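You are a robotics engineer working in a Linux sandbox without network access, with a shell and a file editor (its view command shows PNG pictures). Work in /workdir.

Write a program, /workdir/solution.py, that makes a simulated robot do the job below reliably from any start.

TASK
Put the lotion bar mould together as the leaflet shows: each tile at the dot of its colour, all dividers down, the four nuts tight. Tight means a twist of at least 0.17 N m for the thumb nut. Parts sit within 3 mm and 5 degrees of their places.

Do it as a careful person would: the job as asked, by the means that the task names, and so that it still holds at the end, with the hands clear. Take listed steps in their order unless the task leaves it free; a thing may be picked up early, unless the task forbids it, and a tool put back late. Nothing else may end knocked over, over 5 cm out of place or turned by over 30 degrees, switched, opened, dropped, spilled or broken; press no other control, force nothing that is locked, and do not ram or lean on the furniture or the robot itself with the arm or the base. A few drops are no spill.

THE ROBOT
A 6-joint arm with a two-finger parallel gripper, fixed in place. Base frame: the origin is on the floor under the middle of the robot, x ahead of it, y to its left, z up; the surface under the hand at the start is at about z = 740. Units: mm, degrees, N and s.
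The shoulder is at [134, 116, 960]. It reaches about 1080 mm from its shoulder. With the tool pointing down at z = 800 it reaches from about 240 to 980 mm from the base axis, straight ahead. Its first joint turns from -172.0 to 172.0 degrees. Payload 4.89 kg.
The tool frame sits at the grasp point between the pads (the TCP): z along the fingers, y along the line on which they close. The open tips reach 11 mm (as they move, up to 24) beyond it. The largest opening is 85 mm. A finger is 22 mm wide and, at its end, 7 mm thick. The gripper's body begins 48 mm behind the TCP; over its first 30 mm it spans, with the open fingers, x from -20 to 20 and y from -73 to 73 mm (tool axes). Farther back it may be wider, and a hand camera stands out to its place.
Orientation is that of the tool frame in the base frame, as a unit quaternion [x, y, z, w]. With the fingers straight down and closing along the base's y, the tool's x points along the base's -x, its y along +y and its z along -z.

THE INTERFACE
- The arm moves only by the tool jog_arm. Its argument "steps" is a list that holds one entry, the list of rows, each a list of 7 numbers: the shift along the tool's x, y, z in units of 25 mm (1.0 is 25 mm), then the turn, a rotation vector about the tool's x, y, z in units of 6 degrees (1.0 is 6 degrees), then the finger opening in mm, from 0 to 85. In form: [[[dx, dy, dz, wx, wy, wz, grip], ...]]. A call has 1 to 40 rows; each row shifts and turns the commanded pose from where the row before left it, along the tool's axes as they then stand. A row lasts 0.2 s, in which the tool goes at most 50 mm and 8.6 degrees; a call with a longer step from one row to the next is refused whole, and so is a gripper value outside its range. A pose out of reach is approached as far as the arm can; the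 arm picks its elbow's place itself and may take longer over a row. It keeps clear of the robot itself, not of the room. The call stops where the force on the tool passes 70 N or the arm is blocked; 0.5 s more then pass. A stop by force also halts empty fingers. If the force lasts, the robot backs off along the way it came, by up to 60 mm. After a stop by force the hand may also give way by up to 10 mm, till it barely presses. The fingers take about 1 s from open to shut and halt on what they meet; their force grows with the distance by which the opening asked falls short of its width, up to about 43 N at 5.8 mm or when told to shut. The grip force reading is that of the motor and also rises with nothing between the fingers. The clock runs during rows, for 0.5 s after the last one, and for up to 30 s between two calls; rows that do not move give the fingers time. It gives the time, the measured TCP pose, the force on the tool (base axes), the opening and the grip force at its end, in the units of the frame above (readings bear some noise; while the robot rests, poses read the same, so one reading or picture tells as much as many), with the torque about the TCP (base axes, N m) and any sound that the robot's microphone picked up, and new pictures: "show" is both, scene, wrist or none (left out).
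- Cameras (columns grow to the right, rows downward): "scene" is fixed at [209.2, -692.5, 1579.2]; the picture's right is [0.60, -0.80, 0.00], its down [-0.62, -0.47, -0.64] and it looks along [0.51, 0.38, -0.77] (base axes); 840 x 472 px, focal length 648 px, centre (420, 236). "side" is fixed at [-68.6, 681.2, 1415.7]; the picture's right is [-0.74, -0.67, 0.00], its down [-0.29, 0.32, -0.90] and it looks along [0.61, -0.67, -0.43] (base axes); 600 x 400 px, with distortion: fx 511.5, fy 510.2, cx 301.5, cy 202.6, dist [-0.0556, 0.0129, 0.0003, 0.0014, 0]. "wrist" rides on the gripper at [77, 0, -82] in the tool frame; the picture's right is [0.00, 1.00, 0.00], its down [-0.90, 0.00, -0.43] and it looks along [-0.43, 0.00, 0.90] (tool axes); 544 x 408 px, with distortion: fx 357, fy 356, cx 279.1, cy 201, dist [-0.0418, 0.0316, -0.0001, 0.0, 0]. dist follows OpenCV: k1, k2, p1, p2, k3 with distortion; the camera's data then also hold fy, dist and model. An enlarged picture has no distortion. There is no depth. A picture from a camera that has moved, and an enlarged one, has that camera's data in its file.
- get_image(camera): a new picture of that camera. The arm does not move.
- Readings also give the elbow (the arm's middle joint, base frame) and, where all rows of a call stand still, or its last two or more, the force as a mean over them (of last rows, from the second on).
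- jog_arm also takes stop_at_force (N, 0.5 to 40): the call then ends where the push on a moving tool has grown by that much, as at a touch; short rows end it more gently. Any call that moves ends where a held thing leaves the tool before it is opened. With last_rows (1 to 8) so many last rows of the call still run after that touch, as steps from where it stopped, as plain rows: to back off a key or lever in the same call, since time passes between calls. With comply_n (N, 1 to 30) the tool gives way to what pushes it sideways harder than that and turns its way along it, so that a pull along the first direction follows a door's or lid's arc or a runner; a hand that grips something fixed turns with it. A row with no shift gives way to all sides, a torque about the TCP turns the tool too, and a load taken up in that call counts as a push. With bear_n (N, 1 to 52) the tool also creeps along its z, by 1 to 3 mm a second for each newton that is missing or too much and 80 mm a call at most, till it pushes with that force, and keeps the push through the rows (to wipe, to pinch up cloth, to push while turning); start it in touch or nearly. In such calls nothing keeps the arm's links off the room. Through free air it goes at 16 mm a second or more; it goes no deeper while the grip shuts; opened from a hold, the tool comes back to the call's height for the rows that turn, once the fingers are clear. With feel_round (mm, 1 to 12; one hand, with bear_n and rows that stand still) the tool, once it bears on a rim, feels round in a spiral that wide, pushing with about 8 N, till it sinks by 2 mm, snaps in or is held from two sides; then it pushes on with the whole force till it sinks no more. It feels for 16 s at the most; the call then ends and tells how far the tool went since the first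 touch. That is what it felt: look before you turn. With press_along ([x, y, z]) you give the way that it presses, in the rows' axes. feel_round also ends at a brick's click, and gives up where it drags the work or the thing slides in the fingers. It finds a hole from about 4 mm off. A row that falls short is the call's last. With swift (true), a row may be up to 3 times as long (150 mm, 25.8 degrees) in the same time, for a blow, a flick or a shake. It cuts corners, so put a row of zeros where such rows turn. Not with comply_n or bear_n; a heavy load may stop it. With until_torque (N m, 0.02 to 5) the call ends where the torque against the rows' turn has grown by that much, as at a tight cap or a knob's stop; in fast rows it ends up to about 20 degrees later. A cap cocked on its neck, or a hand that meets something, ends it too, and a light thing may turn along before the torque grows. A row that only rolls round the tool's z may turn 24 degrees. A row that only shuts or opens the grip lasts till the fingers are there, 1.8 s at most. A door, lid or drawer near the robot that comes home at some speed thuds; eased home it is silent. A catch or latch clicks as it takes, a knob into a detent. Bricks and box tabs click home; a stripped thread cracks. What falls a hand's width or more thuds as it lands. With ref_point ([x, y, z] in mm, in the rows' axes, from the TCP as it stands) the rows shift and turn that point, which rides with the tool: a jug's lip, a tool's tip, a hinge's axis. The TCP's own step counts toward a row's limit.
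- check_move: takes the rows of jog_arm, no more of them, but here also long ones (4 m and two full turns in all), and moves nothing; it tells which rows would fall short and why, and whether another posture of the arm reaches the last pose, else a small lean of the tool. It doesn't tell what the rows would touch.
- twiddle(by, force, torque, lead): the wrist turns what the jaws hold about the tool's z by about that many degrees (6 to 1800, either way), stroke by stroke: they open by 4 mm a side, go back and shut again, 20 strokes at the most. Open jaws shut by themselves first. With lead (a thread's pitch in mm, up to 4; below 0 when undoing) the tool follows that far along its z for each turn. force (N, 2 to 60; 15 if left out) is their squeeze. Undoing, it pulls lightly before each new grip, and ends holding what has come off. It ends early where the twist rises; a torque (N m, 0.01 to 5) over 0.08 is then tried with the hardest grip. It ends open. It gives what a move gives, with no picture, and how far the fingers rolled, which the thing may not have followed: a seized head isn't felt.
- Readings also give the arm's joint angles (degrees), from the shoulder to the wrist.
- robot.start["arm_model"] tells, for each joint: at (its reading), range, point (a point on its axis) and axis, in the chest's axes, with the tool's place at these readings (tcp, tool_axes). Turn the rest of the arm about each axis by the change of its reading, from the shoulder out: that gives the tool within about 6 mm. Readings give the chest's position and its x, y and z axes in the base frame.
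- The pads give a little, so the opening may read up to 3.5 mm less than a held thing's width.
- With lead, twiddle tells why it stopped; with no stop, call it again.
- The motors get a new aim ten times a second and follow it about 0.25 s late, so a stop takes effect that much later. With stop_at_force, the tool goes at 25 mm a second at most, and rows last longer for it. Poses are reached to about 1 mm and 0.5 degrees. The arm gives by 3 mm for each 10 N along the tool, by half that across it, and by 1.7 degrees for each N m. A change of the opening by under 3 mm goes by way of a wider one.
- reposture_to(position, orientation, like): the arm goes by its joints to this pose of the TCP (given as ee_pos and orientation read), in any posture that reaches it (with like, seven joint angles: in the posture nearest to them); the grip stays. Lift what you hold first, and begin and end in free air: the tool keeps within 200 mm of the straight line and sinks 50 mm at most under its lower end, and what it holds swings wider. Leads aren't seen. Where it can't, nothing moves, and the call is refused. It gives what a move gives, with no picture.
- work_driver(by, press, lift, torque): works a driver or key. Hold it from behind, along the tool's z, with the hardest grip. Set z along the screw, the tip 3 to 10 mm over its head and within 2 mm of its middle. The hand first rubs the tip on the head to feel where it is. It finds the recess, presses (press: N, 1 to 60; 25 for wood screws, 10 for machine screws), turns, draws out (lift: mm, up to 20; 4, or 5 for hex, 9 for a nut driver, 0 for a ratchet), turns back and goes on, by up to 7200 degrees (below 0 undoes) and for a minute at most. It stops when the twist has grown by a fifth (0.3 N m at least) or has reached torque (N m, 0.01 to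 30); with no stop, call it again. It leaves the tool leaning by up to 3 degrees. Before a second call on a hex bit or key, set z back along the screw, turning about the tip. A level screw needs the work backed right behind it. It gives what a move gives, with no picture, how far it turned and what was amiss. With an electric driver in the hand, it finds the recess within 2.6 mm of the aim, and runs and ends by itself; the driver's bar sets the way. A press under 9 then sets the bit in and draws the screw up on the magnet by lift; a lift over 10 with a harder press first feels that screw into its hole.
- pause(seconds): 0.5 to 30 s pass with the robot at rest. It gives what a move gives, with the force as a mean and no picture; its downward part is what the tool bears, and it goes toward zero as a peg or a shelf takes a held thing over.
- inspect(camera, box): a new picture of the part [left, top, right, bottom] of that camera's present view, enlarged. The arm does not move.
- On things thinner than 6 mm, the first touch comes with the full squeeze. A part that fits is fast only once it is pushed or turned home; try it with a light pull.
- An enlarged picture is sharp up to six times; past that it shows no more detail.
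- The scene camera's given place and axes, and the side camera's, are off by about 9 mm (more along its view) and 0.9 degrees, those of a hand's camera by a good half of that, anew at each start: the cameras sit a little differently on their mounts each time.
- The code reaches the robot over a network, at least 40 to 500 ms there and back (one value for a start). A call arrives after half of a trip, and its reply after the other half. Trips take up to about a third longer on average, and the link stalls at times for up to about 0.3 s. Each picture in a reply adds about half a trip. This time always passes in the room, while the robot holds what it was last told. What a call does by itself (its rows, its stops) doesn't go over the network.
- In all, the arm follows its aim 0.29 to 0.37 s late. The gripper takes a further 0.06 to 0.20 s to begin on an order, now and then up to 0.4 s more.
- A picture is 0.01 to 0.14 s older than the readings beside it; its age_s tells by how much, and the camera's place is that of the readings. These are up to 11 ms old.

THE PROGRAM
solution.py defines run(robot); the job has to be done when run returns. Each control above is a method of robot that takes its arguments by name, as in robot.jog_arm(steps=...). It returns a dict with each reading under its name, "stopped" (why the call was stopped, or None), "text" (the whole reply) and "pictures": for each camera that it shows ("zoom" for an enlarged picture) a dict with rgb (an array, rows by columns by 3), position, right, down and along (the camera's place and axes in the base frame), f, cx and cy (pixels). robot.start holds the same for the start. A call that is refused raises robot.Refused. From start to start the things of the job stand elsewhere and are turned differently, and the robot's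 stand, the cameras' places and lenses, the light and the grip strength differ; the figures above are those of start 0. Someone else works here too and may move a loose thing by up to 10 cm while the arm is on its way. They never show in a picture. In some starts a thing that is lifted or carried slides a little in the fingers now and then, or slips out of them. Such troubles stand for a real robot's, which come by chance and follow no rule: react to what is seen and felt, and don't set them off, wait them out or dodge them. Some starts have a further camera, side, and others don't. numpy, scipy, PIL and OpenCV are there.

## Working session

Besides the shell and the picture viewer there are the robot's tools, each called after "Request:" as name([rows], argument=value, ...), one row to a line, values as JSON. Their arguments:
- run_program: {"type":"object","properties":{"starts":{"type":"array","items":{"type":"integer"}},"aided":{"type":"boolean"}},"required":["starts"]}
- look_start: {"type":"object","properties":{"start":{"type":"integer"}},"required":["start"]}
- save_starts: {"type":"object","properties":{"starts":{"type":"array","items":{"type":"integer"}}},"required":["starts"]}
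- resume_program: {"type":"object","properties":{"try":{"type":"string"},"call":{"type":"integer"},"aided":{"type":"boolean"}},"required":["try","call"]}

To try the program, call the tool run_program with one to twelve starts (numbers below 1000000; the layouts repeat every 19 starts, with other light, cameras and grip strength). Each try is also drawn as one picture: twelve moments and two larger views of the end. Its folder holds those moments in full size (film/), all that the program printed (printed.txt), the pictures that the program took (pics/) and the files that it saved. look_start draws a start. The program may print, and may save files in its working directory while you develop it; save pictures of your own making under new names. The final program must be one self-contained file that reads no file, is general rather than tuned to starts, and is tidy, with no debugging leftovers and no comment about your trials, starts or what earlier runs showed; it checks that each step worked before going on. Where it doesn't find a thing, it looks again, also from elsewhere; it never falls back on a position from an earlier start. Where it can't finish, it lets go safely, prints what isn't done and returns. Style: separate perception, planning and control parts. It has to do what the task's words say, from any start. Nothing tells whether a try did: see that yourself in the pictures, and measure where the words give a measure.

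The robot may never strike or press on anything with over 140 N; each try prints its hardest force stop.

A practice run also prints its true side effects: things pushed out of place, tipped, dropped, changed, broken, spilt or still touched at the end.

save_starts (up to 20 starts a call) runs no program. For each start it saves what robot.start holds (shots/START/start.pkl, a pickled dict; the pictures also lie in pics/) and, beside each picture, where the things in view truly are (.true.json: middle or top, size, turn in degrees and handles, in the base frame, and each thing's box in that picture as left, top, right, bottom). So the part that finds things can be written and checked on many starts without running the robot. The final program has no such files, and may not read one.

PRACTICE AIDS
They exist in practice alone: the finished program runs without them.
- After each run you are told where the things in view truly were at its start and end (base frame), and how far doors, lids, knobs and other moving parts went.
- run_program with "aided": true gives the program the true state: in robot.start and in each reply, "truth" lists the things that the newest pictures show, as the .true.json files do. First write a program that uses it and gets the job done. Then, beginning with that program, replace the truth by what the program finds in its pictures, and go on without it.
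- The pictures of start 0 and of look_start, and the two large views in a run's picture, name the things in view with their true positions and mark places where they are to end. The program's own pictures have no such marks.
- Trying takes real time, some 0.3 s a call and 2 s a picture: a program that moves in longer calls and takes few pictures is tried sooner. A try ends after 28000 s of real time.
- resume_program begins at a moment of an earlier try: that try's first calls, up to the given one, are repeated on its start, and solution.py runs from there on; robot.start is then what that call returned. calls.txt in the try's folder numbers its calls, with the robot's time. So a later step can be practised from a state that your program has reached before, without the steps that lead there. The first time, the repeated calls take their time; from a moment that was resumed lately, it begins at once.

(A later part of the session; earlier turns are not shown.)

```bash
cd /workdir/dev; cat src/c1_view.py src/c2_fit.py src/c3_table.py
```

```text
# ======================================================================================================
# Perception
# ======================================================================================================

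class View:
    """An undistorted picture of the hand camera. `mount` is the camera's true pose on the tool."""

    def __init__(self, picture, mount=CAMERA, white=(1, 1, 1), opening=85.0):
        axes = np.column_stack([picture['right'], picture['down'], picture['along']])
        self.tool = pose(Rotation.from_matrix(axes).as_matrix(), picture['position']) @ inverse(CAMERA)
        self.focal = picture['f']
        self.centre = np.array([picture['cx'], picture['cy']]) - 0.5
        self.raw = np.asarray(picture['rgb'], np.float32) / 255
        self.size = np.array(self.raw.shape[1::-1])
        self.opening = opening
        self.adjust(mount, white)

    def adjust(self, mount, white):
        self.camera = self.tool @ mount
        self.eye = self.camera[:3, 3]
        self.rgb = cv2.GaussianBlur(self.raw, (0, 0), 0.7) / np.float32(white)
        self.hue, self.saturation, self.value = cv2.split(cv2.cvtColor(self.rgb, cv2.COLOR_RGB2HSV))
        self.maps = {}

    def project(self, points, camera=None):
        camera = self.camera if camera is None else camera
        local = (points - camera[:3, 3]) @ camera[:3, :3]
        return local[..., :2] / np.maximum(local[..., 2:], 1.0) * self.focal + self.centre

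    def rays(self, pixels):
        flat = (np.asarray(pixels, float) - self.centre) / self.focal
        return np.concatenate([flat, np.ones(flat.shape[:-1] + (1,))], -1) @ self.camera[:3, :3].T

    def on_level(self, pixels, height):
        rays = self.rays(pixels)
        return self.eye + rays * (height - self.eye[2]) / np.minimum(rays[..., 2:], -1e-3)

    def scale(self, point):
        """Pixels per mm at a point."""
        return self.focal / max(apply(inverse(self.camera), point)[2], 1.0)

    def contains(self, pixels, border=2):
        return np.all((pixels >= border) & (pixels <= self.size - 1 - border), -1)

    def sample(self, image, pixels):
        grid = np.asarray(pixels, np.float32).reshape(-1, max(pixels.shape[-2], 1), 2)
        values = cv2.remap(image, grid, None, cv2.INTER_LINEAR, borderMode=cv2.BORDER_REPLICATE)
        return values.reshape(pixels.shape[:-1] + image.shape[2:])

    def likeness(self, colour):
        """How well each pixel fits a named colour, from 0 to 1."""
        if colour not in self.maps:
            self.maps[colour] = colour_likeness(colour, self.hue, self.saturation, self.value)
        return self.maps[colour]

    def mask(self, colour):
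        return self.likeness(colour) > 0.5

    def fingers(self):
        return finger_solids(round(self.opening)), self.tool, 0.6

    def cover(self, solids, frame, grow=0):
        """The pixels that some solids take up, grown by so many pixels."""
        mask = np.zeros(self.raw.shape[:2], np.uint8)
        for solid in solids:
            corners = apply(frame, solid.corners)
            if apply(inverse(self.camera), corners)[:, 2].max() > 20:
                fill(mask, self.project(corners))
        return cv2.dilate(mask, np.ones((2 * grow + 1,) * 2)) > 0

    def clear(self):
        """The pixels that the fingers leave free."""
        return ~self.cover(*self.fingers()[:2], grow=5)

    def sees(self, points):
        pixels = self.project(points)
        return self.contains(pixels) & (self.sample(self.clear.astype(np.float32), pixels) > 0.5)


def fill(image, pixels, value=1):
    """Paint the convex hull of some pixels."""
    cv2.fillConvexPoly(image, cv2.convexHull(np.int32(np.clip(pixels, -8000, 8000) * 16)), value, shift=4)


def ramp(values, zero, one):
    return np.clip((values - zero) / (one - zero), 0, 1)


def colour_likeness(colour, hue, saturation, value):
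    """Soft colour classes for pictures whose cast has been taken out."""
    hue = wrap(hue - 60) + 60
    if colour == 'brown':
        terms = [ramp(hue, 29, 25), ramp(hue, 0, 8), ramp(saturation, 0.14, 0.24), ramp(value, 0.8, 0.6)]
        side = [ramp(hue, 34, 29), ramp(hue, 0, 8), ramp(saturation, 0.25, 0.35), ramp(value, 0.25, 0.18)]
        return np.maximum(np.min(terms, 0), np.min(side, 0))
    if colour == 'white':
        terms = [ramp(saturation, 0.26, 0.18), ramp(value, 0.25, 0.4),
                 np.max([ramp(np.abs(hue - 130), 50, 75), ramp(saturation, 0.04, 0.02), ramp(value, 0.72, 0.82)], 0)]
    elif colour == 'shaded':
        terms = [ramp(saturation, 0.35, 0.29), ramp(value, 0.1, 0.16), ramp(hue, 10, 20), ramp(hue, 70, 55)]
    elif colour == 'wood':
        terms = [ramp(hue, 20, 25), ramp(hue, 42, 37), ramp(saturation, 0.3, 0.38), ramp(value, 0.12, 0.18)]
    elif colour == 'mat':
        terms = [ramp(np.abs(hue - 130), 70, 50), ramp(saturation, 0.02, 0.04), ramp(saturation, 0.26, 0.2)]
    elif colour == 'yellow':
        terms = [ramp(hue + 40 * (saturation - 0.5), 36, 41), ramp(hue, 75, 65), ramp(saturation, 0.35, 0.48),
                 ramp(value, 0.06, 0.12)]
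        glare = [ramp(hue, 46, 52), ramp(hue, 85, 72), ramp(saturation, 0.06, 0.1), ramp(value, 0.82, 0.9)]
        return np.maximum(np.min(terms, 0), np.min(glare, 0))
    else:
        off = np.abs(wrap(hue - HUES[colour]))
        terms = [ramp(off, 30, 20), ramp(saturation, *((0.2, 0.3) if colour == 'green' else (0.14, 0.24))),
                 ramp(value, 0.04, 0.09)]
    return np.min(terms, 0)


def blobs(mask, least):
    """The pixel coordinates of each connected region with at least so many pixels."""
    _, labels, boxes, _ = cv2.connectedComponentsWithStats(np.uint8(mask), connectivity=4)
    for number, (left, top, width, height, size) in enumerate(boxes):
        if number and size >= least:
            yield np.argwhere(labels[top:top + height, left:left + width] == number)[:, ::-1] + (left, top)


def find_dots(view, level):
    """Colour, pixel and place of every round spot that is as large as a dot of the mould."""
    spots = []
    for colour in HUES:
        for pixels in blobs(ndimage.binary_opening(view.mask(colour), iterations=1), 12):
            points = view.on_level(pixels, level)
            radii = 2 * np.sqrt(np.linalg.eigvalsh(np.cov(points[:, :2].T)))
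            if radii[0] > 0.65 * DOT_RADIUS and radii[1] < 1.3 * DOT_RADIUS and view.contains(pixels).all():
                spots.append((colour, pixels.mean(0), points.mean(0)))
    return spots


def find_mould(view, level):
    """The mould's rough pose and its dots' colours, from five spots in an even row; None if not in view."""
    spots = find_dots(view, level)
    places = np.array([spot[2] for spot in spots])
    for first, last in itertools.permutations(places, 2):
        if abs(np.linalg.norm(last - first) / (4 * PITCH) - 1) > 0.08:
            continue
        gaps = np.linalg.norm(np.linspace(first, last, 5)[:, None] - places, axis=2)
        colours = [spots[gap.argmin()][0] if gap.min() < 4 else None for gap in gaps]
        unseen = sorted(set(HUES) - set(colours))
        if len(unseen) > 1 or len(unseen) != colours.count(None):
            continue
        colours = [colour or unseen[0] for colour in colours]
        frame = shift(*(first + last) / 2) @ turn(Z, heading(last - first) - 90) @ shift(*-DOTS[2])
        inside, outside = (view.sample(view.saturation, view.project(apply(frame, DOTS + [offset, 0, 0])))
                           for offset in (22, -22))
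        if np.median(inside) < np.median(outside):
            return frame, colours
    return None


def white_of(view, mould):
    """The camera's colour cast, read off the bare metal plate."""
    grid = np.array([[x, y, 0] for x in range(-45, 60, 8) for y in range(-90, 91, 12)])
    pixels = view.project(apply(mould, grid))
    colours = view.sample(view.raw, pixels[view.contains(pixels)])
    colours = colours[colours.max(1) < max(0.97, np.percentile(colours.max(1), 20) + 1e-3)]
    colours = colours[colours.sum(1) >= np.median(colours.sum(1))]
    return np.median(colours / colours.mean(1, keepdims=True), 0)


def dot_pixels(view, mould, colours):
    """The middle of each dot to a fraction of a pixel, by its index, from the rim where its colour fades."""
    found = {}
    spots = find_dots(view, mould[2, 3])
    spokes = np.linspace(0, 2 * np.pi, 40, endpoint=False)
    spokes = np.column_stack([np.cos(spokes), np.sin(spokes), 0 * spokes])
    radii = np.linspace(DOT_RADIUS - 2, DOT_RADIUS + 1.6, 37)
    chroma = view.rgb - view.rgb.mean(2, keepdims=True)
    for index, (colour, expected) in enumerate(zip(colours, apply(mould, DOTS))):
        near = [place for name, _, place in spots if name == colour and np.linalg.norm(place - expected) < 30]
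        if not near:
            continue
        middle = near[0]
        for _ in range(2):
            profiles = view.sample(chroma, view.project(middle + spokes[:, None] * radii[:, None]))
            slope = -np.gradient(profiles @ unit(profiles[:, :5].mean((0, 1))), axis=1)
            weight = np.maximum(slope - 0.5 * slope.max(1, keepdims=True), 0) + 1e-9
            rim = weight @ radii / weight.sum(1)
            circle = least_squares(lambda c: spokes[:, :2] @ c[:2] + c[2] - rim, [0, 0, DOT_RADIUS],
                                   loss='soft_l1', f_scale=0.1).x
            middle = middle + [circle[0], circle[1], 0]
        found[index] = view.project(middle)
    return found


def calibrate(views, mould, colours):
    """Fit the camera's mount and the mould's pose to the dots. Returns both and the misfit in mm."""
    sightings = [(view, dot_pixels(view, mould, colours)) for view in views]
    sightings = [(view, list(dots), np.array(list(dots.values()))) for view, dots in sightings if len(dots) >= 3]
    if len(sightings) < 5:
        raise Trouble('the dots were seen too seldom to calibrate the hand camera')

    def poses(values):
        return CAMERA @ twist(values[:6]), mould @ shift(*values[6:9]) @ turn(Z, values[9])

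    def misfit(values):
        mount, frame = poses(values)
        dots = apply(frame, DOTS)
        return np.concatenate([(view.project(dots[indices], view.tool @ mount) - pixels).ravel() / view.scale(dots[2])
                               for view, indices, pixels in sightings])

    fit = least_squares(misfit, least_squares(misfit, np.zeros(10)).x, loss='soft_l1', f_scale=0.15)
    return *poses(fit.x), np.sqrt(np.mean(fit.fun ** 2))


def visible_edges(view, shape, frame, screens):
    """Indices of the shape's edge points that show in a view, and which of them lie on its outline.

    `screens` are pairs of solids and their pose that may stand in the way.
    """
    eye = apply(inverse(frame), view.eye)
    facing = np.einsum('nki,ni->nk', shape.normals, unit(eye - shape.points))
    outline = (facing > 0).sum(1) == 1
    shown = outline | (shape.sharp & (facing.min(1) > 0.08))
    shown &= view.contains(view.project(apply(frame, shape.points)), 4)
    indices = np.nonzero(shown)[0]
    for solid in shape.solids if len(shape.solids) > 1 else []:
        indices = indices[~solid.hides(shape.points[indices], eye, -0.05)]
    for solids, place, margin in screens:
        local, eye = apply(inverse(place) @ frame, shape.points), apply(inverse(place), view.eye)
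        for solid in solids:
            indices = indices[~solid.hides(local[indices], eye, margin)]
    return indices, outline[indices]


def edge_offsets(view, shape, frame, indices, outline, colour, reach):
    """For each edge point: pixel, outward normal, pixels per mm, and offset and strength of the picture's edge."""
    points = apply(frame, shape.points[indices])
    pixels = view.project(points)
    tangents = unit(view.project(points + 0.1 * shape.tangents[indices] @ frame[:3, :3].T) - pixels)
    normals = tangents[:, ::-1] * [1, -1]
    outward = view.project(points + 0.1 * shape.normals[indices].sum(1) @ frame[:3, :3].T) - pixels
    normals *= np.where(np.sum(outward * normals, 1) < 0, -1, 1)[:, None]
    scales = view.focal / apply(inverse(view.camera), points)[:, 2]
    sigma = np.maximum(reach * scales, 1.0)[:, None]
    steps = np.arange(-np.ceil(2.5 * sigma.max() + 3), np.ceil(2.5 * sigma.max() + 3.1), 0.5)
    lines = pixels[:, None] + steps[:, None] * normals[:, None]
    spread = np.clip(0.6 * scales, 1, 3)[:, None, None] * tangents[:, None]
    profiles = np.mean([view.sample(view.rgb, lines + k * spread) for k in (-1, -0.5, 0, 0.5, 1)], 0)
    slope = np.linalg.norm(np.gradient(profiles, 0.5, axis=1), axis=2)
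    strength = np.tanh(slope / (0.06 * profiles.max(2) + 0.006))
    peak = (slope > np.roll(slope, 1, 1)) & (slope >= np.roll(slope, -1, 1))
    peak &= slope > 0.5 * ndimage.maximum_filter1d(slope, 13, axis=1)
    likeness = view.sample(view.likeness(colour), lines)
    inside, outside = np.roll(likeness, 5, 1), np.roll(likeness, -5, 1)
    fitting = (0.3 + inside) * np.where(outline[:, None], 1.3 - 0.8 * outside, 0.3 + outside)
    merit = peak * strength * fitting * np.exp(-0.5 * (steps / sigma) ** 2)
    best, rows = merit[:, 1:-1].argmax(1) + 1, np.arange(len(points))
    before, at, after = (slope[rows, best + k] for k in (-1, 0, 1))
    offsets = steps[best] + 0.5 * np.clip(0.5 * (before - after) / np.minimum(before - 2 * at + after, -1e-9), -1, 1)
    return pixels, normals, scales, offsets, strength[rows, best] * (merit[rows, best] > 0.01)


def fit_edges(views, shape, colour, frame, slack, screens=(), reaches=(2.5, 1.5, 1.0, 0.6, 0.4, 0.3), axes=None):
    """Move a pose until the shape's edges lie on those of the pictures.

    `slack` is how far the pose is expected to be off, as a shift and a turn along `axes` (by default the base's).
    Returns the pose and the share of its visible edges that the pictures confirm.
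    """
    pivot = pose(None if axes is None else axes[:3, :3], frame[:3, 3])
    rest, values, confirmed = inverse(pivot) @ frame, np.zeros(6), 0.0
    stiffness = 1 / np.square(np.maximum(slack, 1e-3))
    for reach in (*reaches, reaches[-1]):
        frame, blocks = pivot @ twist(values) @ rest, []
        for view in views:
            indices, outline = visible_edges(view, shape, frame, [view.fingers(), *screens])
            if len(indices) < 3:
                continue
            pixels, normals, scales, offsets, strength = edge_offsets(view, shape, frame, indices, outline, colour, reach)
            moved = [view.project(apply(pivot @ twist(values + step) @ rest, shape.points[indices])) - pixels
                     for step in 0.01 * np.eye(6)]
            jacobian = np.einsum('kni,ni->nk', moved, normals) / 0.01 / scales[:, None]
            blocks.append((jacobian, offsets / scales, strength, np.hypot(0.15, 0.5 / scales)))
        if not blocks:
            return frame, 0.0
        jacobian, offsets, strength, noise = (np.concatenate(column) for column in zip(*blocks))
        step = np.zeros(6)
        for width in (1.5, 1.0, 0.7, 0.5, 0.5):
            misfit = offsets - jacobian @ step
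            weights = 0.1 * strength / noise ** 2 / (1 + (misfit / np.maximum(width * reach, noise)) ** 2) ** 2
            step = np.linalg.solve(jacobian.T @ (jacobian * weights[:, None]) + np.diag(stiffness),
                                   jacobian.T @ (weights * offsets) - stiffness * values)
        values += step
        confirmed = np.mean(strength * np.exp(-0.5 * ((offsets - jacobian @ step) / (1.5 * noise)) ** 2))
    return pivot @ twist(values) @ rest, confirmed


def fit_in_hand(view, part, expected, screens=()):
    """The pose of a held part in the tool's frame, and how sure that is. It can only slide and turn between the pads."""
    shape = part.kind.shape

    def fit(start, slack, reaches):
        frame, confirmed = fit_edges([view], shape, part.colour, view.tool @ start, slack, screens, reaches, view.tool)
        return inverse(view.tool) @ frame, confirmed

    firm = fit(expected, [1.0, 0.5, 0.4, 0.3, 0.8, 0.3], (1.5, 1.0, 0.6, 0.4, 0.3))
    starts = [expected]
    if firm[1] < 0.55:
        starts += [shift(x, 0, z) @ turn(Y, pitch) @ expected
                   for x, z, pitch in itertools.product((0, -5, 5), (0, 5, 10), (0, -12, 12))]
    slid = max((fit(start, [4, 0.5, 4, 0.5, 6, 0.5], (2.5, 1.5, 1.0, 0.6, 0.4, 0.3)) for start in starts),
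               key=lambda result: result[1])
    for name, result in (('firm', firm), ('slid', slid)): log('  in hand', name, (result[0][:3, 3] - expected[:3, 3]).round(2), rotation_vector(result[0] @ inverse(expected)).round(2), round(result[1], 2)) #dbg
    strayed = abs(firm[0][0, 3] - expected[0, 3]) > 1.0
    return slid if slid[1] > firm[1] + (-0.03 if strayed else 0.1) else firm


class Table:
    """What a survey shows of the table: its outline, the mats on it and the leaflet that stands on it."""
    CELL = 4.0

    def __init__(self, views, mould):
        xs, ys = (np.arange(-reach, reach, self.CELL) for reach in (560, 760))
        self.cells = np.stack(np.broadcast_arrays(xs[:, None], ys, 0.0), -1) + [*mould[:2, 3], TABLE_HEIGHT]
        wood, white = (self.share(views, colour, 0) for colour in ('wood', 'white'))
        plate = PLATE.distance(apply(inverse(mould), self.cells + 4 * Z)) < 12
        mats = self.regions(ndimage.binary_closing(self.solid((self.share(views, 'mat', MAT_THICKNESS) > 0.5) & ~plate),
                                                   iterations=6), 15000)
        top = max(self.regions(self.solid(wood > 0.55), 0), key=len)
        self.outline = self.column(top, -1e4, 1e4)
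        self.fences = self.fence(cv2.boxPoints(cv2.minAreaRect(np.float32(top))))
        inside = self.outline.distance(self.cells) < 0
        self.mats = [self.column(cv2.boxPoints(cv2.minAreaRect(np.float32(mat))), 0, MAT_THICKNESS)
                     for mat in mats if self.outline.distance(np.append(mat.mean(0), 0)) < -50]
        for mat in self.mats:
            inside &= mat.distance(self.cells + 4 * Z) > 4
        sheets = self.regions(self.solid(inside & ~plate & (white > 0.3) & (wood < 0.2)), 10000)
        self.leaflets = [self.leaflet(sheet, mould[:2, 3]) for sheet in sheets]

    def share(self, views, colour, height):
        """For each cell, the share of the views of it that show a colour."""
        cells = self.cells + height * Z
        seen = np.array([view.sees(cells) for view in views])
        shown = np.array([view.sample(view.likeness(colour), view.project(cells)) for view in views])
        return (seen * shown).sum(0) / np.maximum(seen.sum(0), 1)

    @staticmethod
    def solid(mask):
        return ndimage.binary_opening(mask, np.ones((3, 3)))

    def regions(self, mask, area):
        return [self.cells[cells[:, 1], cells[:, 0], :2] for cells in blobs(mask, area / self.CELL ** 2)]

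    @staticmethod
    def column(outline, low, high):
        outline = outline[ConvexHull(outline).vertices]
        return Solid([(x, y, TABLE_HEIGHT + z) for x, y in outline for z in (low, high)])

    def fence(self, corners):
        """Blocks for whatever stands beyond the table's edges, but for the edge that the robot is at."""
        edges = sorted(zip(corners, np.roll(corners, 1, 0)), key=lambda edge: np.mean(edge, 0) @ corners.mean(0))
        blocks = []
        for first, second in edges[1:]:
            outward = 400 * unit((first + second) / 2 - corners.mean(0))
            blocks.append(self.column(np.array([first, second, first + outward, second + outward]), 0, 700))
        return blocks

    @staticmethod
    def leaflet(sheet, viewer):
        """An A3 sheet that leans back from the edge of its patch that is nearest to the viewer."""
        hull = ConvexHull(sheet)
        lengths = np.linalg.norm(np.diff(sheet[hull.simplices], axis=1)[:, 0], axis=1)
        facing = lengths * (hull.equations[:, :2] @ viewer + hull.equations[:, 2]).clip(0)
        frame = turn(Z, heading(-hull.equations[facing.argmax(), :2]))
        depth, side = (sheet @ frame[:2, :2]).T
        front = depth.min() - 2
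        sides = np.percentile(side[depth < front + 25], (0, 100)) + (-5, 5)
        profile = ((front, 0), (front + 90, 285), (front + 115, 285), (front + 210, 0))
        return Solid(apply(frame, [(x, y, TABLE_HEIGHT + z) for x, z in profile for y in sides]))

    def level(self, points):
        """The height of the table or mat under each point."""
        flat = np.asarray(points, float) * [1, 1, 0] + [0, 0, TABLE_HEIGHT + 1]
        on_mat = np.any([np.zeros(flat.shape[:-1], bool)] + [mat.distance(flat) < 0 for mat in self.mats], 0)
        return TABLE_HEIGHT + MAT_THICKNESS * on_mat

    def open_at(self, points):
        """Whether a part could lie at each point."""
        return np.all([self.outline.distance(points) < 5] + [sheet.distance(points) > 0 for sheet in self.leaflets], 0)
```

```bash
cd /workdir/dev; cat src/c4_scene.py
```

```text
class Matcher:
    """Slides a shape's silhouettes over maps of colour evidence, for all places near a given one at once."""
    SIZE = 96

    def __init__(self, views, evidence, shape, near):
        self.shape, self.near, self.step = shape, near, shape.radius / 16
        across = np.linspace(-1, 1, 27) * (0.7 * shape.radius + 12)
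        self.heights = np.arange(TABLE_HEIGHT + 2, TABLE_HEIGHT + shape.radius + 66, 3.0)
        self.places = np.stack(np.meshgrid(near[0] + across, near[1] + across, self.heights, indexing='ij'), -1)
        self.windows = []
        for view, image in zip(views, evidence):
            zoom = 1 / (self.step * view.scale(near))
            origin = view.project(near) * zoom - self.SIZE // 2
            warp = np.float32([[zoom, 0, -origin[0]], [0, zoom, -origin[1]]])
            window = cv2.warpAffine(cv2.GaussianBlur(image, (0, 0), 0.4 / zoom), warp, (self.SIZE,) * 2)
            pixels = np.float32(view.project(self.places) * zoom - origin - 21).reshape(len(across), -1, 2)
            self.windows.append((view, zoom, cv2.dft(window), pixels))

    def scores(self, rotation):
        """The area of evidence under the silhouette, summed over the views, at each place."""
        total = 0
        for view, zoom, spectrum, pixels in self.windows:
            stamp, middle = np.zeros((129, 129), np.float32), view.project(self.near)
            for solid in self.shape.solids if len(self.shape.solids) < 3 else [self.shape.hull]:
                fill(stamp, 3 * zoom * (view.project(apply(rotation, solid.corners) + self.near) - middle) + 64)
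            stamp = np.pad(cv2.resize(stamp, (43, 43), interpolation=cv2.INTER_AREA), (0, self.SIZE - 43))
            product = cv2.mulSpectrums(spectrum, cv2.dft(stamp), 0, conjB=True)
            sums = cv2.idft(product, flags=cv2.DFT_SCALE | cv2.DFT_REAL_OUTPUT)[:self.SIZE - 42, :self.SIZE - 42]
            total = total + cv2.remap(sums, pixels, None, cv2.INTER_LINEAR)
        return total.reshape(self.places.shape[:3]) * self.step ** 2

    def best(self, rotations, levels, count):
        """The best few poses, with some liking for those that stand on the given levels."""
        found = []
        for rotation in rotations:
            bottoms = np.float32(self.heights + self.shape.bottom(rotation))
            liking = (1 - 0.012 * np.abs(bottoms - levels).clip(0, 15)) * (bottoms > TABLE_HEIGHT - 2)
            scores = self.scores(rotation) * liking
            index = np.unravel_index(scores.argmax(), scores.shape)
            found.append((scores[index], shift(*self.places[index]) @ rotation))
        return sorted(found, key=lambda entry: -entry[0])[:count]


def stamp_contrast(view, frame):
    """How much lighter the lightest parts of a tile's upper face are than its margin."""
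    def lightness(xs, ys):
        points = apply(frame, [(x, y, 5.4) for x in xs for y in ys])
        return view.sample(view.rgb, view.project(points)).min(1)

    margin = np.median(lightness((-13, 13), range(-24, 25, 3)))
    return np.percentile(lightness(range(-8, 9), range(-18, 19)), 90) / max(margin, 0.01) - 1


def face_up(views, frame):
    """Of the two ways round that a tile's outline allows, the one with the stamp where the pictures show it."""
    sides = [(angle(view.eye - frame[:3, 3], side[:3, 2]), number, view, side) for number, view in enumerate(views)
             for side in (frame, frame @ turn(Y, 180))]
    _, _, view, side = min(sides, key=lambda entry: entry[:2])
    log('  stamp', round(stamp_contrast(view, side), 2)) #dbg
    return side if stamp_contrast(view, side) > 0.08 else side @ turn(Y, 180)


class Scene:
    """What is known of the things on the table."""

    def __init__(self, table, mould, colours):
        self.table, self.mould, self.colours = table, mould, colours
        self.parts, self.racks = [], []

    def screens(self, part=None):
        """Whatever may hide a part."""
        others = [([other.kind.shape.hull], other.frame, 0.3) for other in self.parts if other is not part]
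        return others + [(RACK, rack, 0.5) for rack in self.racks]

    def screens_near(self, frame, part=None, radius=130):
        return [screen for screen in self.screens(part)
                if screen[0][0].distance(apply(inverse(screen[1]), frame[:3, 3])) < radius]

    def on_plate(self, points):
        return PLATE.distance(apply(inverse(self.mould), points) * [1, 1, 0] - Z) < 0

    def level(self, points):
        return np.where(self.on_plate(points), self.mould[2, 3], self.table.level(points))

    def evidence(self, view, colour, part=None):
        """From -1 to 1, whether each pixel belongs to a part of this colour other than those known already."""
        image = 2 * view.likeness(colour) - 1
        if colour == 'yellow':
            reach = int(24 * view.scale(view.on_level(view.centre, TABLE_HEIGHT))) | 1
            ringed = cv2.morphologyEx(np.uint8(image > 0), cv2.MORPH_CLOSE, np.ones((reach, reach)))
            image[(ringed > 0) & (view.value > 0.8) & (np.abs(view.hue - 60) < 20)] = 1
        known = ~view.clear | view.cover(self.table.leaflets, pose())
        for other in self.parts:
            if other is not part:
                known |= view.cover(other.kind.shape.solids, other.frame, 2 * (other.colour == colour))
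        for rack in self.racks:
            known |= view.cover(RACK, rack) & (image < 0)
        if colour == 'white':
            image = np.maximum(image, 1.25 * view.likeness('shaded') - 1)
            known |= view.cover([PLATE, *FITTINGS], self.mould, 3) & (image > 0)
        elif colour in self.colours:
            known |= view.cover([DOT], self.mould @ shift(*DOTS[self.colours.index(colour)]), 2)
        return np.where(known, 0, image).astype(np.float32)

    @staticmethod
    def support(views, evidence, shape, frame):
        """The area of evidence under a shape's silhouettes, the area that could be judged, and the whole area."""
        total = np.zeros(3)
        for view, image in zip(views, evidence):
            values = image[view.cover(shape.solids, frame)]
            whole = cv2.contourArea(cv2.convexHull(np.float32(view.project(apply(frame, shape.corners)))))
            total += np.array([values.sum(), np.count_nonzero(values), whole]) / view.scale(frame[:3, 3]) ** 2
        return total

    def recognise(self, views, colour, near, part=None, thorough=False):
        """The part of this colour that best explains the pictures near a place, and how sure that is."""
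        views = [view for view in views if view.contains(view.project(near), -20)]
        evidence = [self.evidence(view, colour, part) for view in views]
        guesses = []
        for kind in COLOURS[colour] if views else []:
            matcher = Matcher(views, evidence, kind.shape, near)
            levels = np.float32(self.level(matcher.places[:, :, :1]))
            groups = kind.orientations + ([[pose(turned) for turned in Rotation.random(600, 0).as_matrix()]] if thorough else [])
            for number, rotations in enumerate(groups):
                count = 8 if number == len(kind.orientations) else 2
                guesses += [(score, kind, frame) for score, frame in matcher.best(rotations, levels, count)]
        most = max([score for score, _, _ in guesses], default=0)
        best, screens = (None, 0.0), self.screens_near(shift(*near), part)
        for score, kind, frame in guesses:
            if score <= 0.6 * most:
                continue
            tilt = 8 if thorough else 2.5
            reaches = (max(2.5, kind.shape.radius / 20), 2.5, 1.5, 1.0, 0.6, 0.4)
            racked = [(RACK, frame, 0.5)] if kind is DIVIDER and frame[2, 2] > 0.95 else []
            frame, confirmed = fit_edges(views, kind.shape, colour, frame, [8, 8, 4, tilt, tilt, 8], screens + racked, reaches)
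            if kind is TILE and not thorough:
                frame, confirmed = fit_edges(views, kind.shape, colour, frame, [4, 4, 5, 10, 10, 3], screens)
            area, judged, _ = self.support(views, evidence, kind.shape, frame)
            sureness = confirmed * np.clip(area / most, 0, 1) * np.clip(0.3 + area / max(judged, 1), 0, 1)
            sureness *= 0.9 ** bool(kind.rest_of(frame)[1] and kind is not TILE)
            if sureness > best[1]:
                best = Part(kind, colour, self.settled(kind, face_up(views, frame) if kind is TILE else frame)), sureness
        return best

    def settled(self, kind, frame):
        """A pose laid exactly on the table or mat, if it is nearly so."""
        tilt, _, up = kind.rest_of(frame)
        level = self.level(apply(frame, 0.7 * kind.shape.corners)).max()
        if np.radians(tilt) * kind.shape.radius > 1.5 and tilt > 0.8 or abs(kind.shape.bottom(frame) - level) > 2.5:
            return frame
        return rest_on(kind.shape, swing(frame[:3, :3] @ up, Z) @ pose(frame[:3, :3]), *frame[:2, 3], level)

    def loose(self, kind=None, colour=None):
        return [part for part in self.parts if not part.seated and kind in (None, part.kind) and colour in (None, part.colour)]

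    def note_rack(self, part):
        """A divider that stands upright on a mat stands in a rack, which stays there."""
        if part.kind is DIVIDER and part.frame[2, 2] > 0.98 and self.table.level(part.place) > TABLE_HEIGHT:
            self.racks = [rack for rack in self.racks if np.linalg.norm(rack[:3, 3] - part.place) > 25] + [part.frame]

    def still_there(self, views, part):
        """Whether the pictures show a part where it is thought to be; None if they cannot tell."""
        evidence = [self.evidence(view, part.colour, part) for view in views]
        area, judged, whole = self.support(views, evidence, part.kind.shape, part.frame)
        return None if judged < 0.4 * whole / len(views) else area > 0.35 * judged

    def strays(self, views, colour):
        """The place of every patch of a colour that no known part explains, the best seen first."""
        patches = []
        for view in views:
            width = int(np.clip((8 if colour == 'brown' else 2.5) * view.scale(view.on_level(view.centre, TABLE_HEIGHT)), 2, 12))
            mask = cv2.morphologyEx(np.uint8(self.evidence(view, colour) > 0.3), cv2.MORPH_OPEN, np.ones((width, width)))
            for pixels in blobs(mask, 40):
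                place = view.on_level(pixels.mean(0), TABLE_HEIGHT + 25)
                area = len(pixels) / view.scale(place) ** 2
                if (500 if colour == 'brown' else 130) < area < 16000 and self.table.open_at(place):
                    cut = not view.contains(pixels, 4).all()
                    patches.append((angle(view.eye - place, Z) + 40 * cut, place))
        return [place for _, place in sorted(patches, key=lambda patch: patch[0])]

    def update(self, views):
        """Forget the loose parts that have gone from their places, and take up those that show anew."""
        self.parts = [part for part in self.parts if part.seated or self.still_there(views, part) is not False]
        for colour in COLOURS:
            barren = []
            for _ in range(12):
                places = [place for place in self.strays(views, colour)
                          if all(np.linalg.norm(place - other) > 20 for other in barren)]
                if not places:
                    break
                part, sureness = self.recognise(views, colour, places[0])
                log('found', colour, places[0].round(), part and (part.kind.name, part.place.round()), round(sureness, 2)) #dbg
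                if sureness > 0.25 and self.table.open_at(part.place):
                    self.parts.append(part)
                    self.note_rack(part)
                else:
                    barren.append(places[0])

    def review(self, views, target):
        """Measure a part and its neighbours anew in close views. Returns whether the part was found again."""
        near = target.place
        for part in sorted(self.loose(), key=lambda part: part is target):
            corners = apply(part.frame, part.kind.shape.corners)
            whole = all(view.contains(view.project(corners)).all() for view in views)
            if part is not target and not (whole and np.linalg.norm(part.place - near) < 70 + part.kind.shape.radius):
                continue
            found, sureness = self.recognise(views, part.colour, part.place, part)
            if part is target and sureness < 0.45:
                found, sureness = max((found, sureness), self.recognise(views, part.colour, near, part, True),
                                      key=lambda result: result[1])
            log('  review', part is target, part.colour, part.place.round(1), found and (found.kind.name, found.place.round(1), np.round(found.kind.rest_of(found.frame)[:2], 1)), round(sureness, 2)) #dbg
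            if sureness > 0.3 and found.kind is part.kind:
                part.frame = found.frame
                self.note_rack(part)
            elif part is target:
                self.parts.remove(part)
        self.update(views)
        return target in self.parts and np.linalg.norm(target.place - near) < 25

    def track(self, views):
        """Correct the mould's pose by its dots. Returns False if they are not where they ought to show."""
        pairs, missed = [], 0
        for view in views:
            found, screens = dot_pixels(view, self.mould, self.colours), [view.fingers(), *self.screens()]
            for index, dot in enumerate(DOTS):
                rim = apply(self.mould, DOT.corners + dot + 0.3 * Z)
                if not view.contains(view.project(rim)).all() or any(
                        solid.hides(apply(inverse(frame), rim), apply(inverse(frame), view.eye), margin).any()
                        for solids, frame, margin in screens for solid in solids):
                    continue
                missed += index not in found
                if index in found:
                    pairs.append((dot, apply(inverse(self.mould), view.on_level(found[index], self.mould[2, 3]))))
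        if not pairs:
            log('  track none', missed) #dbg
            return missed < 3
        model, seen = np.moveaxis(pairs, 1, 0)
        yaw = -np.degrees(np.polyfit(model[:, 1], seen[:, 0], 1)[0]) if np.ptp(model[:, 1]) > 2.5 * PITCH else 0
        rotation = turn(Z, yaw * (abs(yaw) > 0.5 or len(pairs) > 7))
        offset = np.median(seen - apply(rotation, model), 0)
        log('  track', len(pairs), missed, offset[:2].round(2), round(yaw, 2), np.ptp(seen - model, axis=0)[:2].round(2)) #dbg
        if len(pairs) > 1 or np.linalg.norm(offset) < 1:
            self.move_mould(self.mould @ shift(*offset) @ rotation)
        return True

    def move_mould(self, frame):
        for part in self.parts:
            part.frame = frame @ inverse(self.mould) @ part.frame if part.seated else part.frame
        self.mould = frame
```

```bash
cd /workdir/dev; cat src/d_planning.py
```

```text
# ======================================================================================================
# Planning
# ======================================================================================================

@dataclass(eq=False)
class Seat:
    """Where a part belongs, in the mould's frame, and the part that has been put there."""
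    name: str
    kind: Kind
    colour: str
    frame: np.ndarray
    part: Part = None


def leaflet_steps(colours):
    """The seats in the leaflet's order, given the colours of the dots."""
    tiles = [Seat(f'{colour} tile', TILE, colour, shift(0, dot[1], 5.2) @ turn(Z, 90)) for colour, dot in zip(colours, DOTS)]
    walls = [Seat(f'{name} wall', WALL, 'brown', shift(side * WALL_OFFSET, 0, 16.25) @ turn(Z, side * 90))
             for name, side in (('far', 1), ('near', -1))]
    dividers = [Seat(f'divider {number + 1}', DIVIDER, 'white', shift(0, y, 23.2)) for number, y in enumerate(GROOVES)]
    nuts = [Seat(f'nut {number + 1}', NUT, 'yellow', shift(*stud, 45.2)) for number, stud in enumerate(STUDS)]
    return tiles + walls + dividers + nuts


class Kinematics:
    """The arm's joint angles and links for given tool poses, in the posture that it starts in."""
    LOW = np.array([-150, -85, 14, -55, 32, -163])
    HIGH = np.array([150, 100, 155, 260, 148, 163])

    def __init__(self, start):
        model = start['arm_model']
        points = np.add(model['point'], start['chest position'])
        tcp, across, along = np.add(model['tcp'], start['chest position']), unit(model['axis'][1]), unit(model['axis'][6])
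        self.base, self.hand = points[0] * [1, 1, 0], (tcp - points[5]) @ along
        centre = tcp - self.hand * along
        plane = np.array([points[1], points[3], points[4], centre]) - self.base
        self.offset, plane = plane[3] @ across, plane @ np.array([np.cross(across, Z), Z]).T
        self.shoulder = plane[0]
        self.upper, self.fore, self.link = np.linalg.norm(np.diff(plane, axis=0), axis=1)

    def solve(self, tools):
        """The joint angles, and the places of the elbow and of the three wrist joints."""
        along = tools[..., :3, 2]
        centre = tools[..., :3, 3] - self.hand * along
        x, y = np.moveaxis(centre - self.base, -1, 0)[:2]
        swivel = np.arctan2(y, x) - np.arcsin(np.minimum(self.offset / np.hypot(x, y), 1))
        ahead = np.stack([np.cos(swivel), np.sin(swivel), 0 * swivel], -1)
        across = np.cross(Z, ahead)
        out = unit(np.cross(along, across))
        corner = centre - self.link * out
        reach, rise = np.sum((corner - self.base) * ahead, -1) - self.shoulder[0], corner[..., 2] - self.shoulder[1]
        cosine = (reach ** 2 + rise ** 2 - self.upper ** 2 - self.fore ** 2) / (2 * self.upper * self.fore)
        bend = np.arccos(np.clip(cosine, -1, 1))
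        lift = np.arctan2(reach, rise) - np.arctan2(self.fore * np.sin(bend), self.upper + self.fore * np.cos(bend))
        pitch = lift + bend + np.arctan2(out[..., 2], np.sum(out * ahead, -1))
        roll = np.arctan2(np.sum(out * tools[..., :3, 1], -1), -np.sum(out * tools[..., :3, 0], -1))
        joints = np.degrees(np.stack([swivel, lift, bend, pitch, np.arccos(np.sum(along * across, -1)), roll], -1))
        elbow = (self.base + ahead * (self.shoulder[0] + self.upper * np.sin(lift))[..., None]
                 + Z * (self.shoulder[1] + self.upper * np.cos(lift))[..., None])
        return joints, (elbow, corner - self.offset * across, corner, centre)

    def strain(self, tools, joints=slice(6)):
        """How near the joints are to their limits: 0 well within them, above 1 beyond them."""
        angles = self.solve(tools)[0]
        return (1 - np.minimum(angles - self.LOW, self.HIGH - angles) / 30)[..., joints].max(-1).clip(0)

    def interpolate(self, start, goal):
        """Poses along the straight line between two, on which the last joint keeps within its range."""
        rolls = self.solve(np.array([start, goal]))[0][:, 5]
        tilt = rotation_vector(swing(start[:3, 2], goal[:3, 2]))
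        count = int(max(difference(start, goal)[0] / 43, np.linalg.norm(tilt) / 5, abs(rolls[1] - rolls[0]) / 14)) + 1
        poses = []
        for share in np.arange(1, count) / count:
            tool = pose((turn(tilt, share) @ start)[:3, :3], between(start, goal, share)[:3, 3])
            poses.append(tool @ turn(Z, np.interp(share, (0, 1), rolls) - self.solve(tool)[0][5]))
        return poses + [goal]


class Piece:
    """A solid at its place, maybe swept along a line, and the distance that it has to keep from others."""

    def __init__(self, solid, frame=pose(), margin=0.0, sweep=None):
        self.corners, self.directions = apply(frame, solid.corners), frame[:3, :3].T
        if sweep is not None:
            self.corners = np.vstack([self.corners, self.corners + sweep])
            self.directions = np.vstack([self.directions, sweep])
        self.normals, self.margin = solid.planes[:, :3] @ frame[:3, :3].T, margin
        self.bounds = np.array([self.corners.min(0) - margin, self.corners.max(0) + margin])

    def gap(self, other):
        """The widest slab that parts two pieces, less their margins."""
        directions = np.vstack([self.directions, other.directions])
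        first, second = (directions[index] for index in np.triu_indices(len(directions), 1))
        crossed = first[:, [1, 2, 0]] * second[:, [2, 0, 1]] - first[:, [2, 0, 1]] * second[:, [1, 2, 0]]
        axes = unit(np.vstack([self.normals, other.normals, crossed[np.abs(crossed).max(1) > 1e-6]])).T
        own, theirs = self.corners @ axes, other.corners @ axes
        return np.maximum(own.min(0) - theirs.max(0), theirs.min(0) - own.max(0)).max() - self.margin - other.margin


class Room:
    """The obstacles that the scene holds, but for one part."""

    def __init__(self, scene=None, part=None, pieces=(), berth=10.0):
        self.pieces = [*pieces]
        if scene:
            table = scene.table
            self.pieces += [Piece(solid) for solid in [TABLE_TOP, *table.mats]]
            self.pieces += [Piece(solid, margin=berth) for solid in table.leaflets + table.fences]
            self.pieces += [Piece(solid, scene.mould) for solid in [PLATE, *FITTINGS]]
            self.pieces += [Piece(solid, rack) for rack in scene.racks for solid in RACK]
            self.pieces += [Piece(other.kind.shape.hull, other.frame) for other in scene.parts if other is not part]
        self.bounds = np.array([piece.bounds for piece in self.pieces]).reshape(-1, 2, 3)

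    def admits(self, pieces):
        for piece in pieces:
            near = np.all((self.bounds[:, 0] < piece.bounds[1]) & (self.bounds[:, 1] > piece.bounds[0]), 1)
            if any(piece.gap(self.pieces[index]) < 0 for index in np.nonzero(near)[0]):
                return False
        return True


@dataclass(eq=False)
class Hold:
    """A part in the fingers: its pose in the tool's frame, and its width between the pads."""
    part: Part
    frame: np.ndarray
    width: float

    def tool_for(self, frame):
        return frame @ inverse(self.frame)


@dataclass
class Transfer:
    """How to take a part, and where it is to go."""
    hold: Hold
    opening: float
    goal: np.ndarray


@functools.lru_cache(maxsize=None)
def grasps(kind):
    """Every way to hold a kind of part: the tool's pose in the part's frame, the width, and what speaks against it."""
    found = []
    for number, each in enumerate(kind.grips):
        for side, roll in itertools.product((1, -1), range(0, 360, 15)):
            rotation = swing(Y, side * each.axis) @ turn(Y, roll)
            across, along = (each.faces @ rotation[:3, [0, 2]]).T
            for offset in np.array([0, 3, -3, 6, -6, 10, -10, 16, -16, 24, -24, 35, -35, 50, -50]):
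                depths = np.sort(along[np.abs(across - offset) <= 11])
                for tip in depths[0] + np.arange(3, 29, 1.0) if len(depths) else []:
                    share = np.searchsorted(depths, tip + 0.01) / each.ample
                    if share > 0.4:
                        cost = 1 - min(share, 1) + 0.003 * (tip - depths[0]) + 0.006 * abs(offset) + 0.1 * number
                        found.append((rotation @ shift(offset, 0, tip - tip_reach(each.width)), each.width, cost))
                    if share > 1.25:
                        break
    return tuple(np.array(column) for column in zip(*found))


class Planner:
    """Finds poses and paths that the arm can take without touching anything."""
    APPROACH = 50.0
    LIFT = 80.0
    STEEPEST = 56.0

    def __init__(self, kinematics, scene=None):
        self.kinematics, self.scene = kinematics, scene

    def body(self, tool, opening, sweep=None, spare=0.0):
        """The pieces of the hand and of the arm behind it."""
        pieces = [Piece(solid, tool, spare + (4 if index % 3 == 2 else 1.4), sweep)
                  for index, solid in enumerate(finger_solids(round(opening)))]
        pieces += [Piece(solid, tool, spare + 5, sweep) for solid in HAND]
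        for start, end in itertools.pairwise(self.kinematics.solve(tool)[1]):
            stretch = np.diag([1, 1, np.linalg.norm(end - start) + 100, 1])
            pieces.append(Piece(LINK, shift(*(start + end) / 2) @ swing(Z, end - start) @ stretch, spare + 12, sweep))
        return pieces

    def free(self, room, tool, opening, sweep=None, spare=0.0):
        ends = np.array([tool, tool if sweep is None else shift(*sweep) @ tool])
        return self.kinematics.strain(ends).max() <= 1 and room.admits(self.body(tool, opening, sweep, spare))

    def raised(self, tool, height):
        """A pose brought up to a height, or as near to that as the arm reaches."""
        tools = np.array([shift(0, 0, lift) @ tool for lift in np.linspace(0, max(height - tool[2, 3], 0), 12)])
        return tools[max(np.nonzero(self.kinematics.strain(tools, slice(5)) <= 1.1)[0], default=-1)]

    def routes(self, start, goal, opening, hold=None):
        """Paths that go up, across as low as is safe, and down. Each is a list of legs, which are lists of poses."""
        room = Room(self.scene, hold and hold.part, berth=0.0)

        def passable(tool, sweep=None, spare=8.0):
            load = [Piece(hold.part.kind.shape.hull, tool @ hold.frame, spare + 1, sweep)] if hold else []
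            return self.kinematics.strain(tool, slice(5)) <= 1.1 and room.admits(self.body(tool, opening, sweep, spare) + load)

        lowest, middle = min(start[2, 3], goal[2, 3]), (start[:3, 3] + goal[:3, 3]) * [0.5, 0.5, 0]
        hubs = [unit(middle) * radius for radius in (620, 480)]
        choices = [[]] + [[pose(start[:3, :3], hub), pose(goal[:3, :3], hub)] for hub in hubs]
        choices += [[shift(*hub) @ downward(heading(hub))] for hub in hubs]
        for height, vias in sorted(itertools.product(lowest + np.cumsum(np.arange(0, 90, 8)), choices),
                                   key=lambda choice: choice[0] + 40 * bool(choice[1])):
            stops = [self.raised(stop, height) for stop in (start, *vias, goal)]
            if not passable(stops[0]) or not passable(stops[-1]) or not passable(goal, stops[-1][:3, 3] - goal[:3, 3], 0.0):
                continue
            legs = [self.kinematics.interpolate(*pair) for pair in itertools.pairwise(stops)]
            if all(passable(tool, (before - tool)[:3, 3]) for before, tool in itertools.pairwise(sum(legs, stops[:1]))):
                yield [stops[:1], *legs, [goal]]

    def viewpoints(self, place, distance, yaw=0.0):
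        """Tool poses from which the hand camera sees a place well, the steepest views first."""
        room, bearing = Room(self.scene), heading(place)
        for pitch, aside in sorted(itertools.product((15, 0, -15, -30), (0, 40, -40, 80, -80)),
                                   key=lambda view: abs(view[1]) / 3 - view[0]):
            tool = looking_at(place, distance, bearing + yaw + aside, pitch)
            if self.free(room, tool, 85, spare=15):
                yield tool

    def stereo(self, place, distance, yaw=0.0):
        """Two tool poses that see a place from different sides."""
        tools = list(self.viewpoints(place, distance, yaw))
        if not tools:
            raise Trouble('there is no room to look at a part')
        sights = [apply(tool, CAMERA[:3, 3]) - place for tool in tools]
        merits = [min(angle(sight, sights[0]), 36) - 0.3 * number for number, sight in enumerate(sights)]
        return [tools[int(np.argmax(merits))], tools[0]]

    def handy(self, tools, widths, floor):
        """The cost of each tool pose, infinite where it is too steep, too low, too cramped or out of reach."""
        lean = np.degrees(np.arccos(np.clip(-tools[:, 2, 2], -1, 1)))
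        tips = tools[:, 2, 3] + tools[:, 2, 2] * tip_reach(widths)
        lowest = tips - 11 * np.abs(tools[:, 2, 0]) - (widths / 2 + 7) * np.abs(tools[:, 2, 1])
        costs = np.full(len(tools), np.inf)
        fair = (lean < self.STEEPEST) & (np.abs(tools[:, 2, 1]) < 0.55) & (lowest > floor + 1.6)
        joints, links = self.kinematics.solve(tools[fair])
        links = np.array([*links, tools[fair, :3, 3] - 100 * tools[fair, :3, 2]])
        room = np.min([solid.distance(links).min(0) for solid in self.scene.table.leaflets + self.scene.table.fences], 0)
        strain = np.maximum(self.kinematics.strain(tools[fair]), self.kinematics.strain(shift(0, 0, self.LIFT) @ tools[fair]))
        costs[fair] = np.where((strain > 1) | (room < 60), np.inf, 0.1 * strain ** 2 + lean[fair] / 200
                               + np.abs(joints[:, 5]) / 9000 + 0.2 * ramp(room, 110, 60))
        return costs

    def opening_for(self, room, hold, tool, gaps):
        """The widest of some openings with which the fingers can come to a part or leave it; None if none does."""
        back = -self.APPROACH * tool[:3, 2]
        if self.free(room, tool, hold.width, self.LIFT * Z):
            for opening in np.minimum(hold.width + 2 * np.array(gaps), 85):
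                if self.free(room, tool, opening, back):
                    return opening
        return None

    def transfers(self, part, goals, tries=2500):
        """Ways to take a part and bring it to one of some poses, the best first."""
        kind, room = part.kind, Room(self.scene, part)
        frames, widths, costs = grasps(kind)
        twins = kind.symmetries if kind is NUT else SAME
        goals = [goal @ twin for goal in goals for twin in kind.symmetries[::6 if kind is NUT else 1]]
        picks = costs + [self.handy(part.frame @ twin @ frames, widths, kind.shape.bottom(part.frame)) for twin in twins]
        fair = np.nonzero(picks.min(0) < np.inf)[0]
        places = [self.handy(goal @ frames[fair], widths[fair], kind.shape.bottom(goal)) for goal in goals]
        totals = picks[:, None, fair] + np.array(places)
        openings, order = {}, np.argsort(totals, None)[:np.isfinite(totals).sum()]
        for twin, goal, index in zip(*np.unravel_index(order[:40 * tries], totals.shape)):
            if len(openings) > tries:
                return
            if not openings.get((twin, index), True):
                continue
            hold = Hold(part, inverse(twins[twin] @ frames[fair[index]]), widths[fair[index]])
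            if (twin, index) not in openings:
                fits = Room(pieces=[Piece(kind.shape.hull, hold.frame)]).admits(Piece(solid, margin=3) for solid in HAND)
                openings[twin, index] = fits and self.opening_for(room, hold, hold.tool_for(part.frame), (9, 6, 3.5))
            frame = goals[goal] @ inverse(twins[twin])
            if not openings[twin, index]:
                continue
            if self.opening_for(room, hold, hold.tool_for(frame), (6, 3)):
                yield Transfer(hold, openings[twin, index], frame)
            else:
                tries -= 1

    def clearings(self, part, up):
        """For some places on the bare table, the handiest first, the poses in which a part has room all round."""
        table, shape = self.scene.table, part.kind.shape
        room = Room(pieces=Room(self.scene, part).pieces[1:])
        places, used = table.cells[::10, ::10].reshape(-1, 3), []
        places = places[table.outline.distance(places) < -90]
        handiest = unit(self.scene.mould[:3, 3] * [1, 1, 0]) * 520
        for place in places[np.argsort(np.linalg.norm(places - handiest, axis=1))]:
            if any(np.linalg.norm(place - other) < 90 for other in used):
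                continue
            goals = [rest_on(shape, turn(Z, yaw) @ swing(up, Z), *place) for yaw in range(0, 360, 30)]
            goals = [goal for goal in goals if room.admits([Piece(shape.hull, goal, 65)])
                     and table.outline.distance(apply(goal, shape.corners)).max() < -50]
            if goals:
                used.append(place)
                yield goals

    def set_downs(self, hold):
        """Poses on the bare table in which a part can be let go as it is held."""
        kind, room = hold.part.kind, Room(self.scene, hold.part)
        for up, _ in kind.rests:
            for goals in itertools.islice(self.clearings(hold.part, up), 3):
                goals = [goal @ twin for goal in goals for twin in kind.symmetries]
                tools = np.array([hold.tool_for(goal) for goal in goals])
                costs = self.handy(tools, np.full(len(tools), hold.width), TABLE_HEIGHT)
                yield from (goals[index] for index in np.argsort(costs)[:np.isfinite(costs).sum()]
                            if self.opening_for(room, hold, tools[index], (6, 3)))

    def removals(self, part):
        """Ways to take a part to the bare table, lying as it does."""
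        for goals in itertools.islice(self.clearings(part, part.kind.rest_of(part.frame)[2]), 3):
            yield from self.transfers(part, goals)

    def neighbours(self, part):
        """The loose parts that may be in the way of taking one, the nearest first."""
        piece = Piece(part.kind.shape.hull, part.frame)
        gaps = {other: piece.gap(Piece(other.kind.shape.hull, other.frame)) for other in self.scene.loose() if other is not part}
        return sorted((other for other in gaps if gaps[other] < 28), key=gaps.get)

    def detours(self, part, seat, most):
        """Ways to set a part down, at most so many quarter turns from upright, from where it can be taken further."""
        for up, turns in part.kind.rests:
            for goals in itertools.islice(self.clearings(part, up), 4 if turns <= most else 0):
                found = list(itertools.islice(self.transfers(part, goals), 4))
                if not found:
                    break
                yield from (transfer for transfer in found if self.leads_on(part, transfer.goal, seat, turns))

    def leads_on(self, part, frame, seat, turns):
        """Whether a part could be brought nearer to its seat from some pose."""
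        before, part.frame = part.frame, frame
        try:
            return any(self.detours(part, seat, turns - 1) if turns > 1 else self.transfers(part, [seat]))
        finally:
            part.frame = before


def looking_at(place, distance, yaw, pitch, above=0.1):
    """The tool pose that shows a place to the hand camera, a little above the picture's middle and the fingers."""
    tool = downward(yaw, pitch)
    camera = tool @ CAMERA
    return shift(*place - camera[:3, 3] - distance * unit(camera[:3, 2] - above * camera[:3, 1])) @ tool
```

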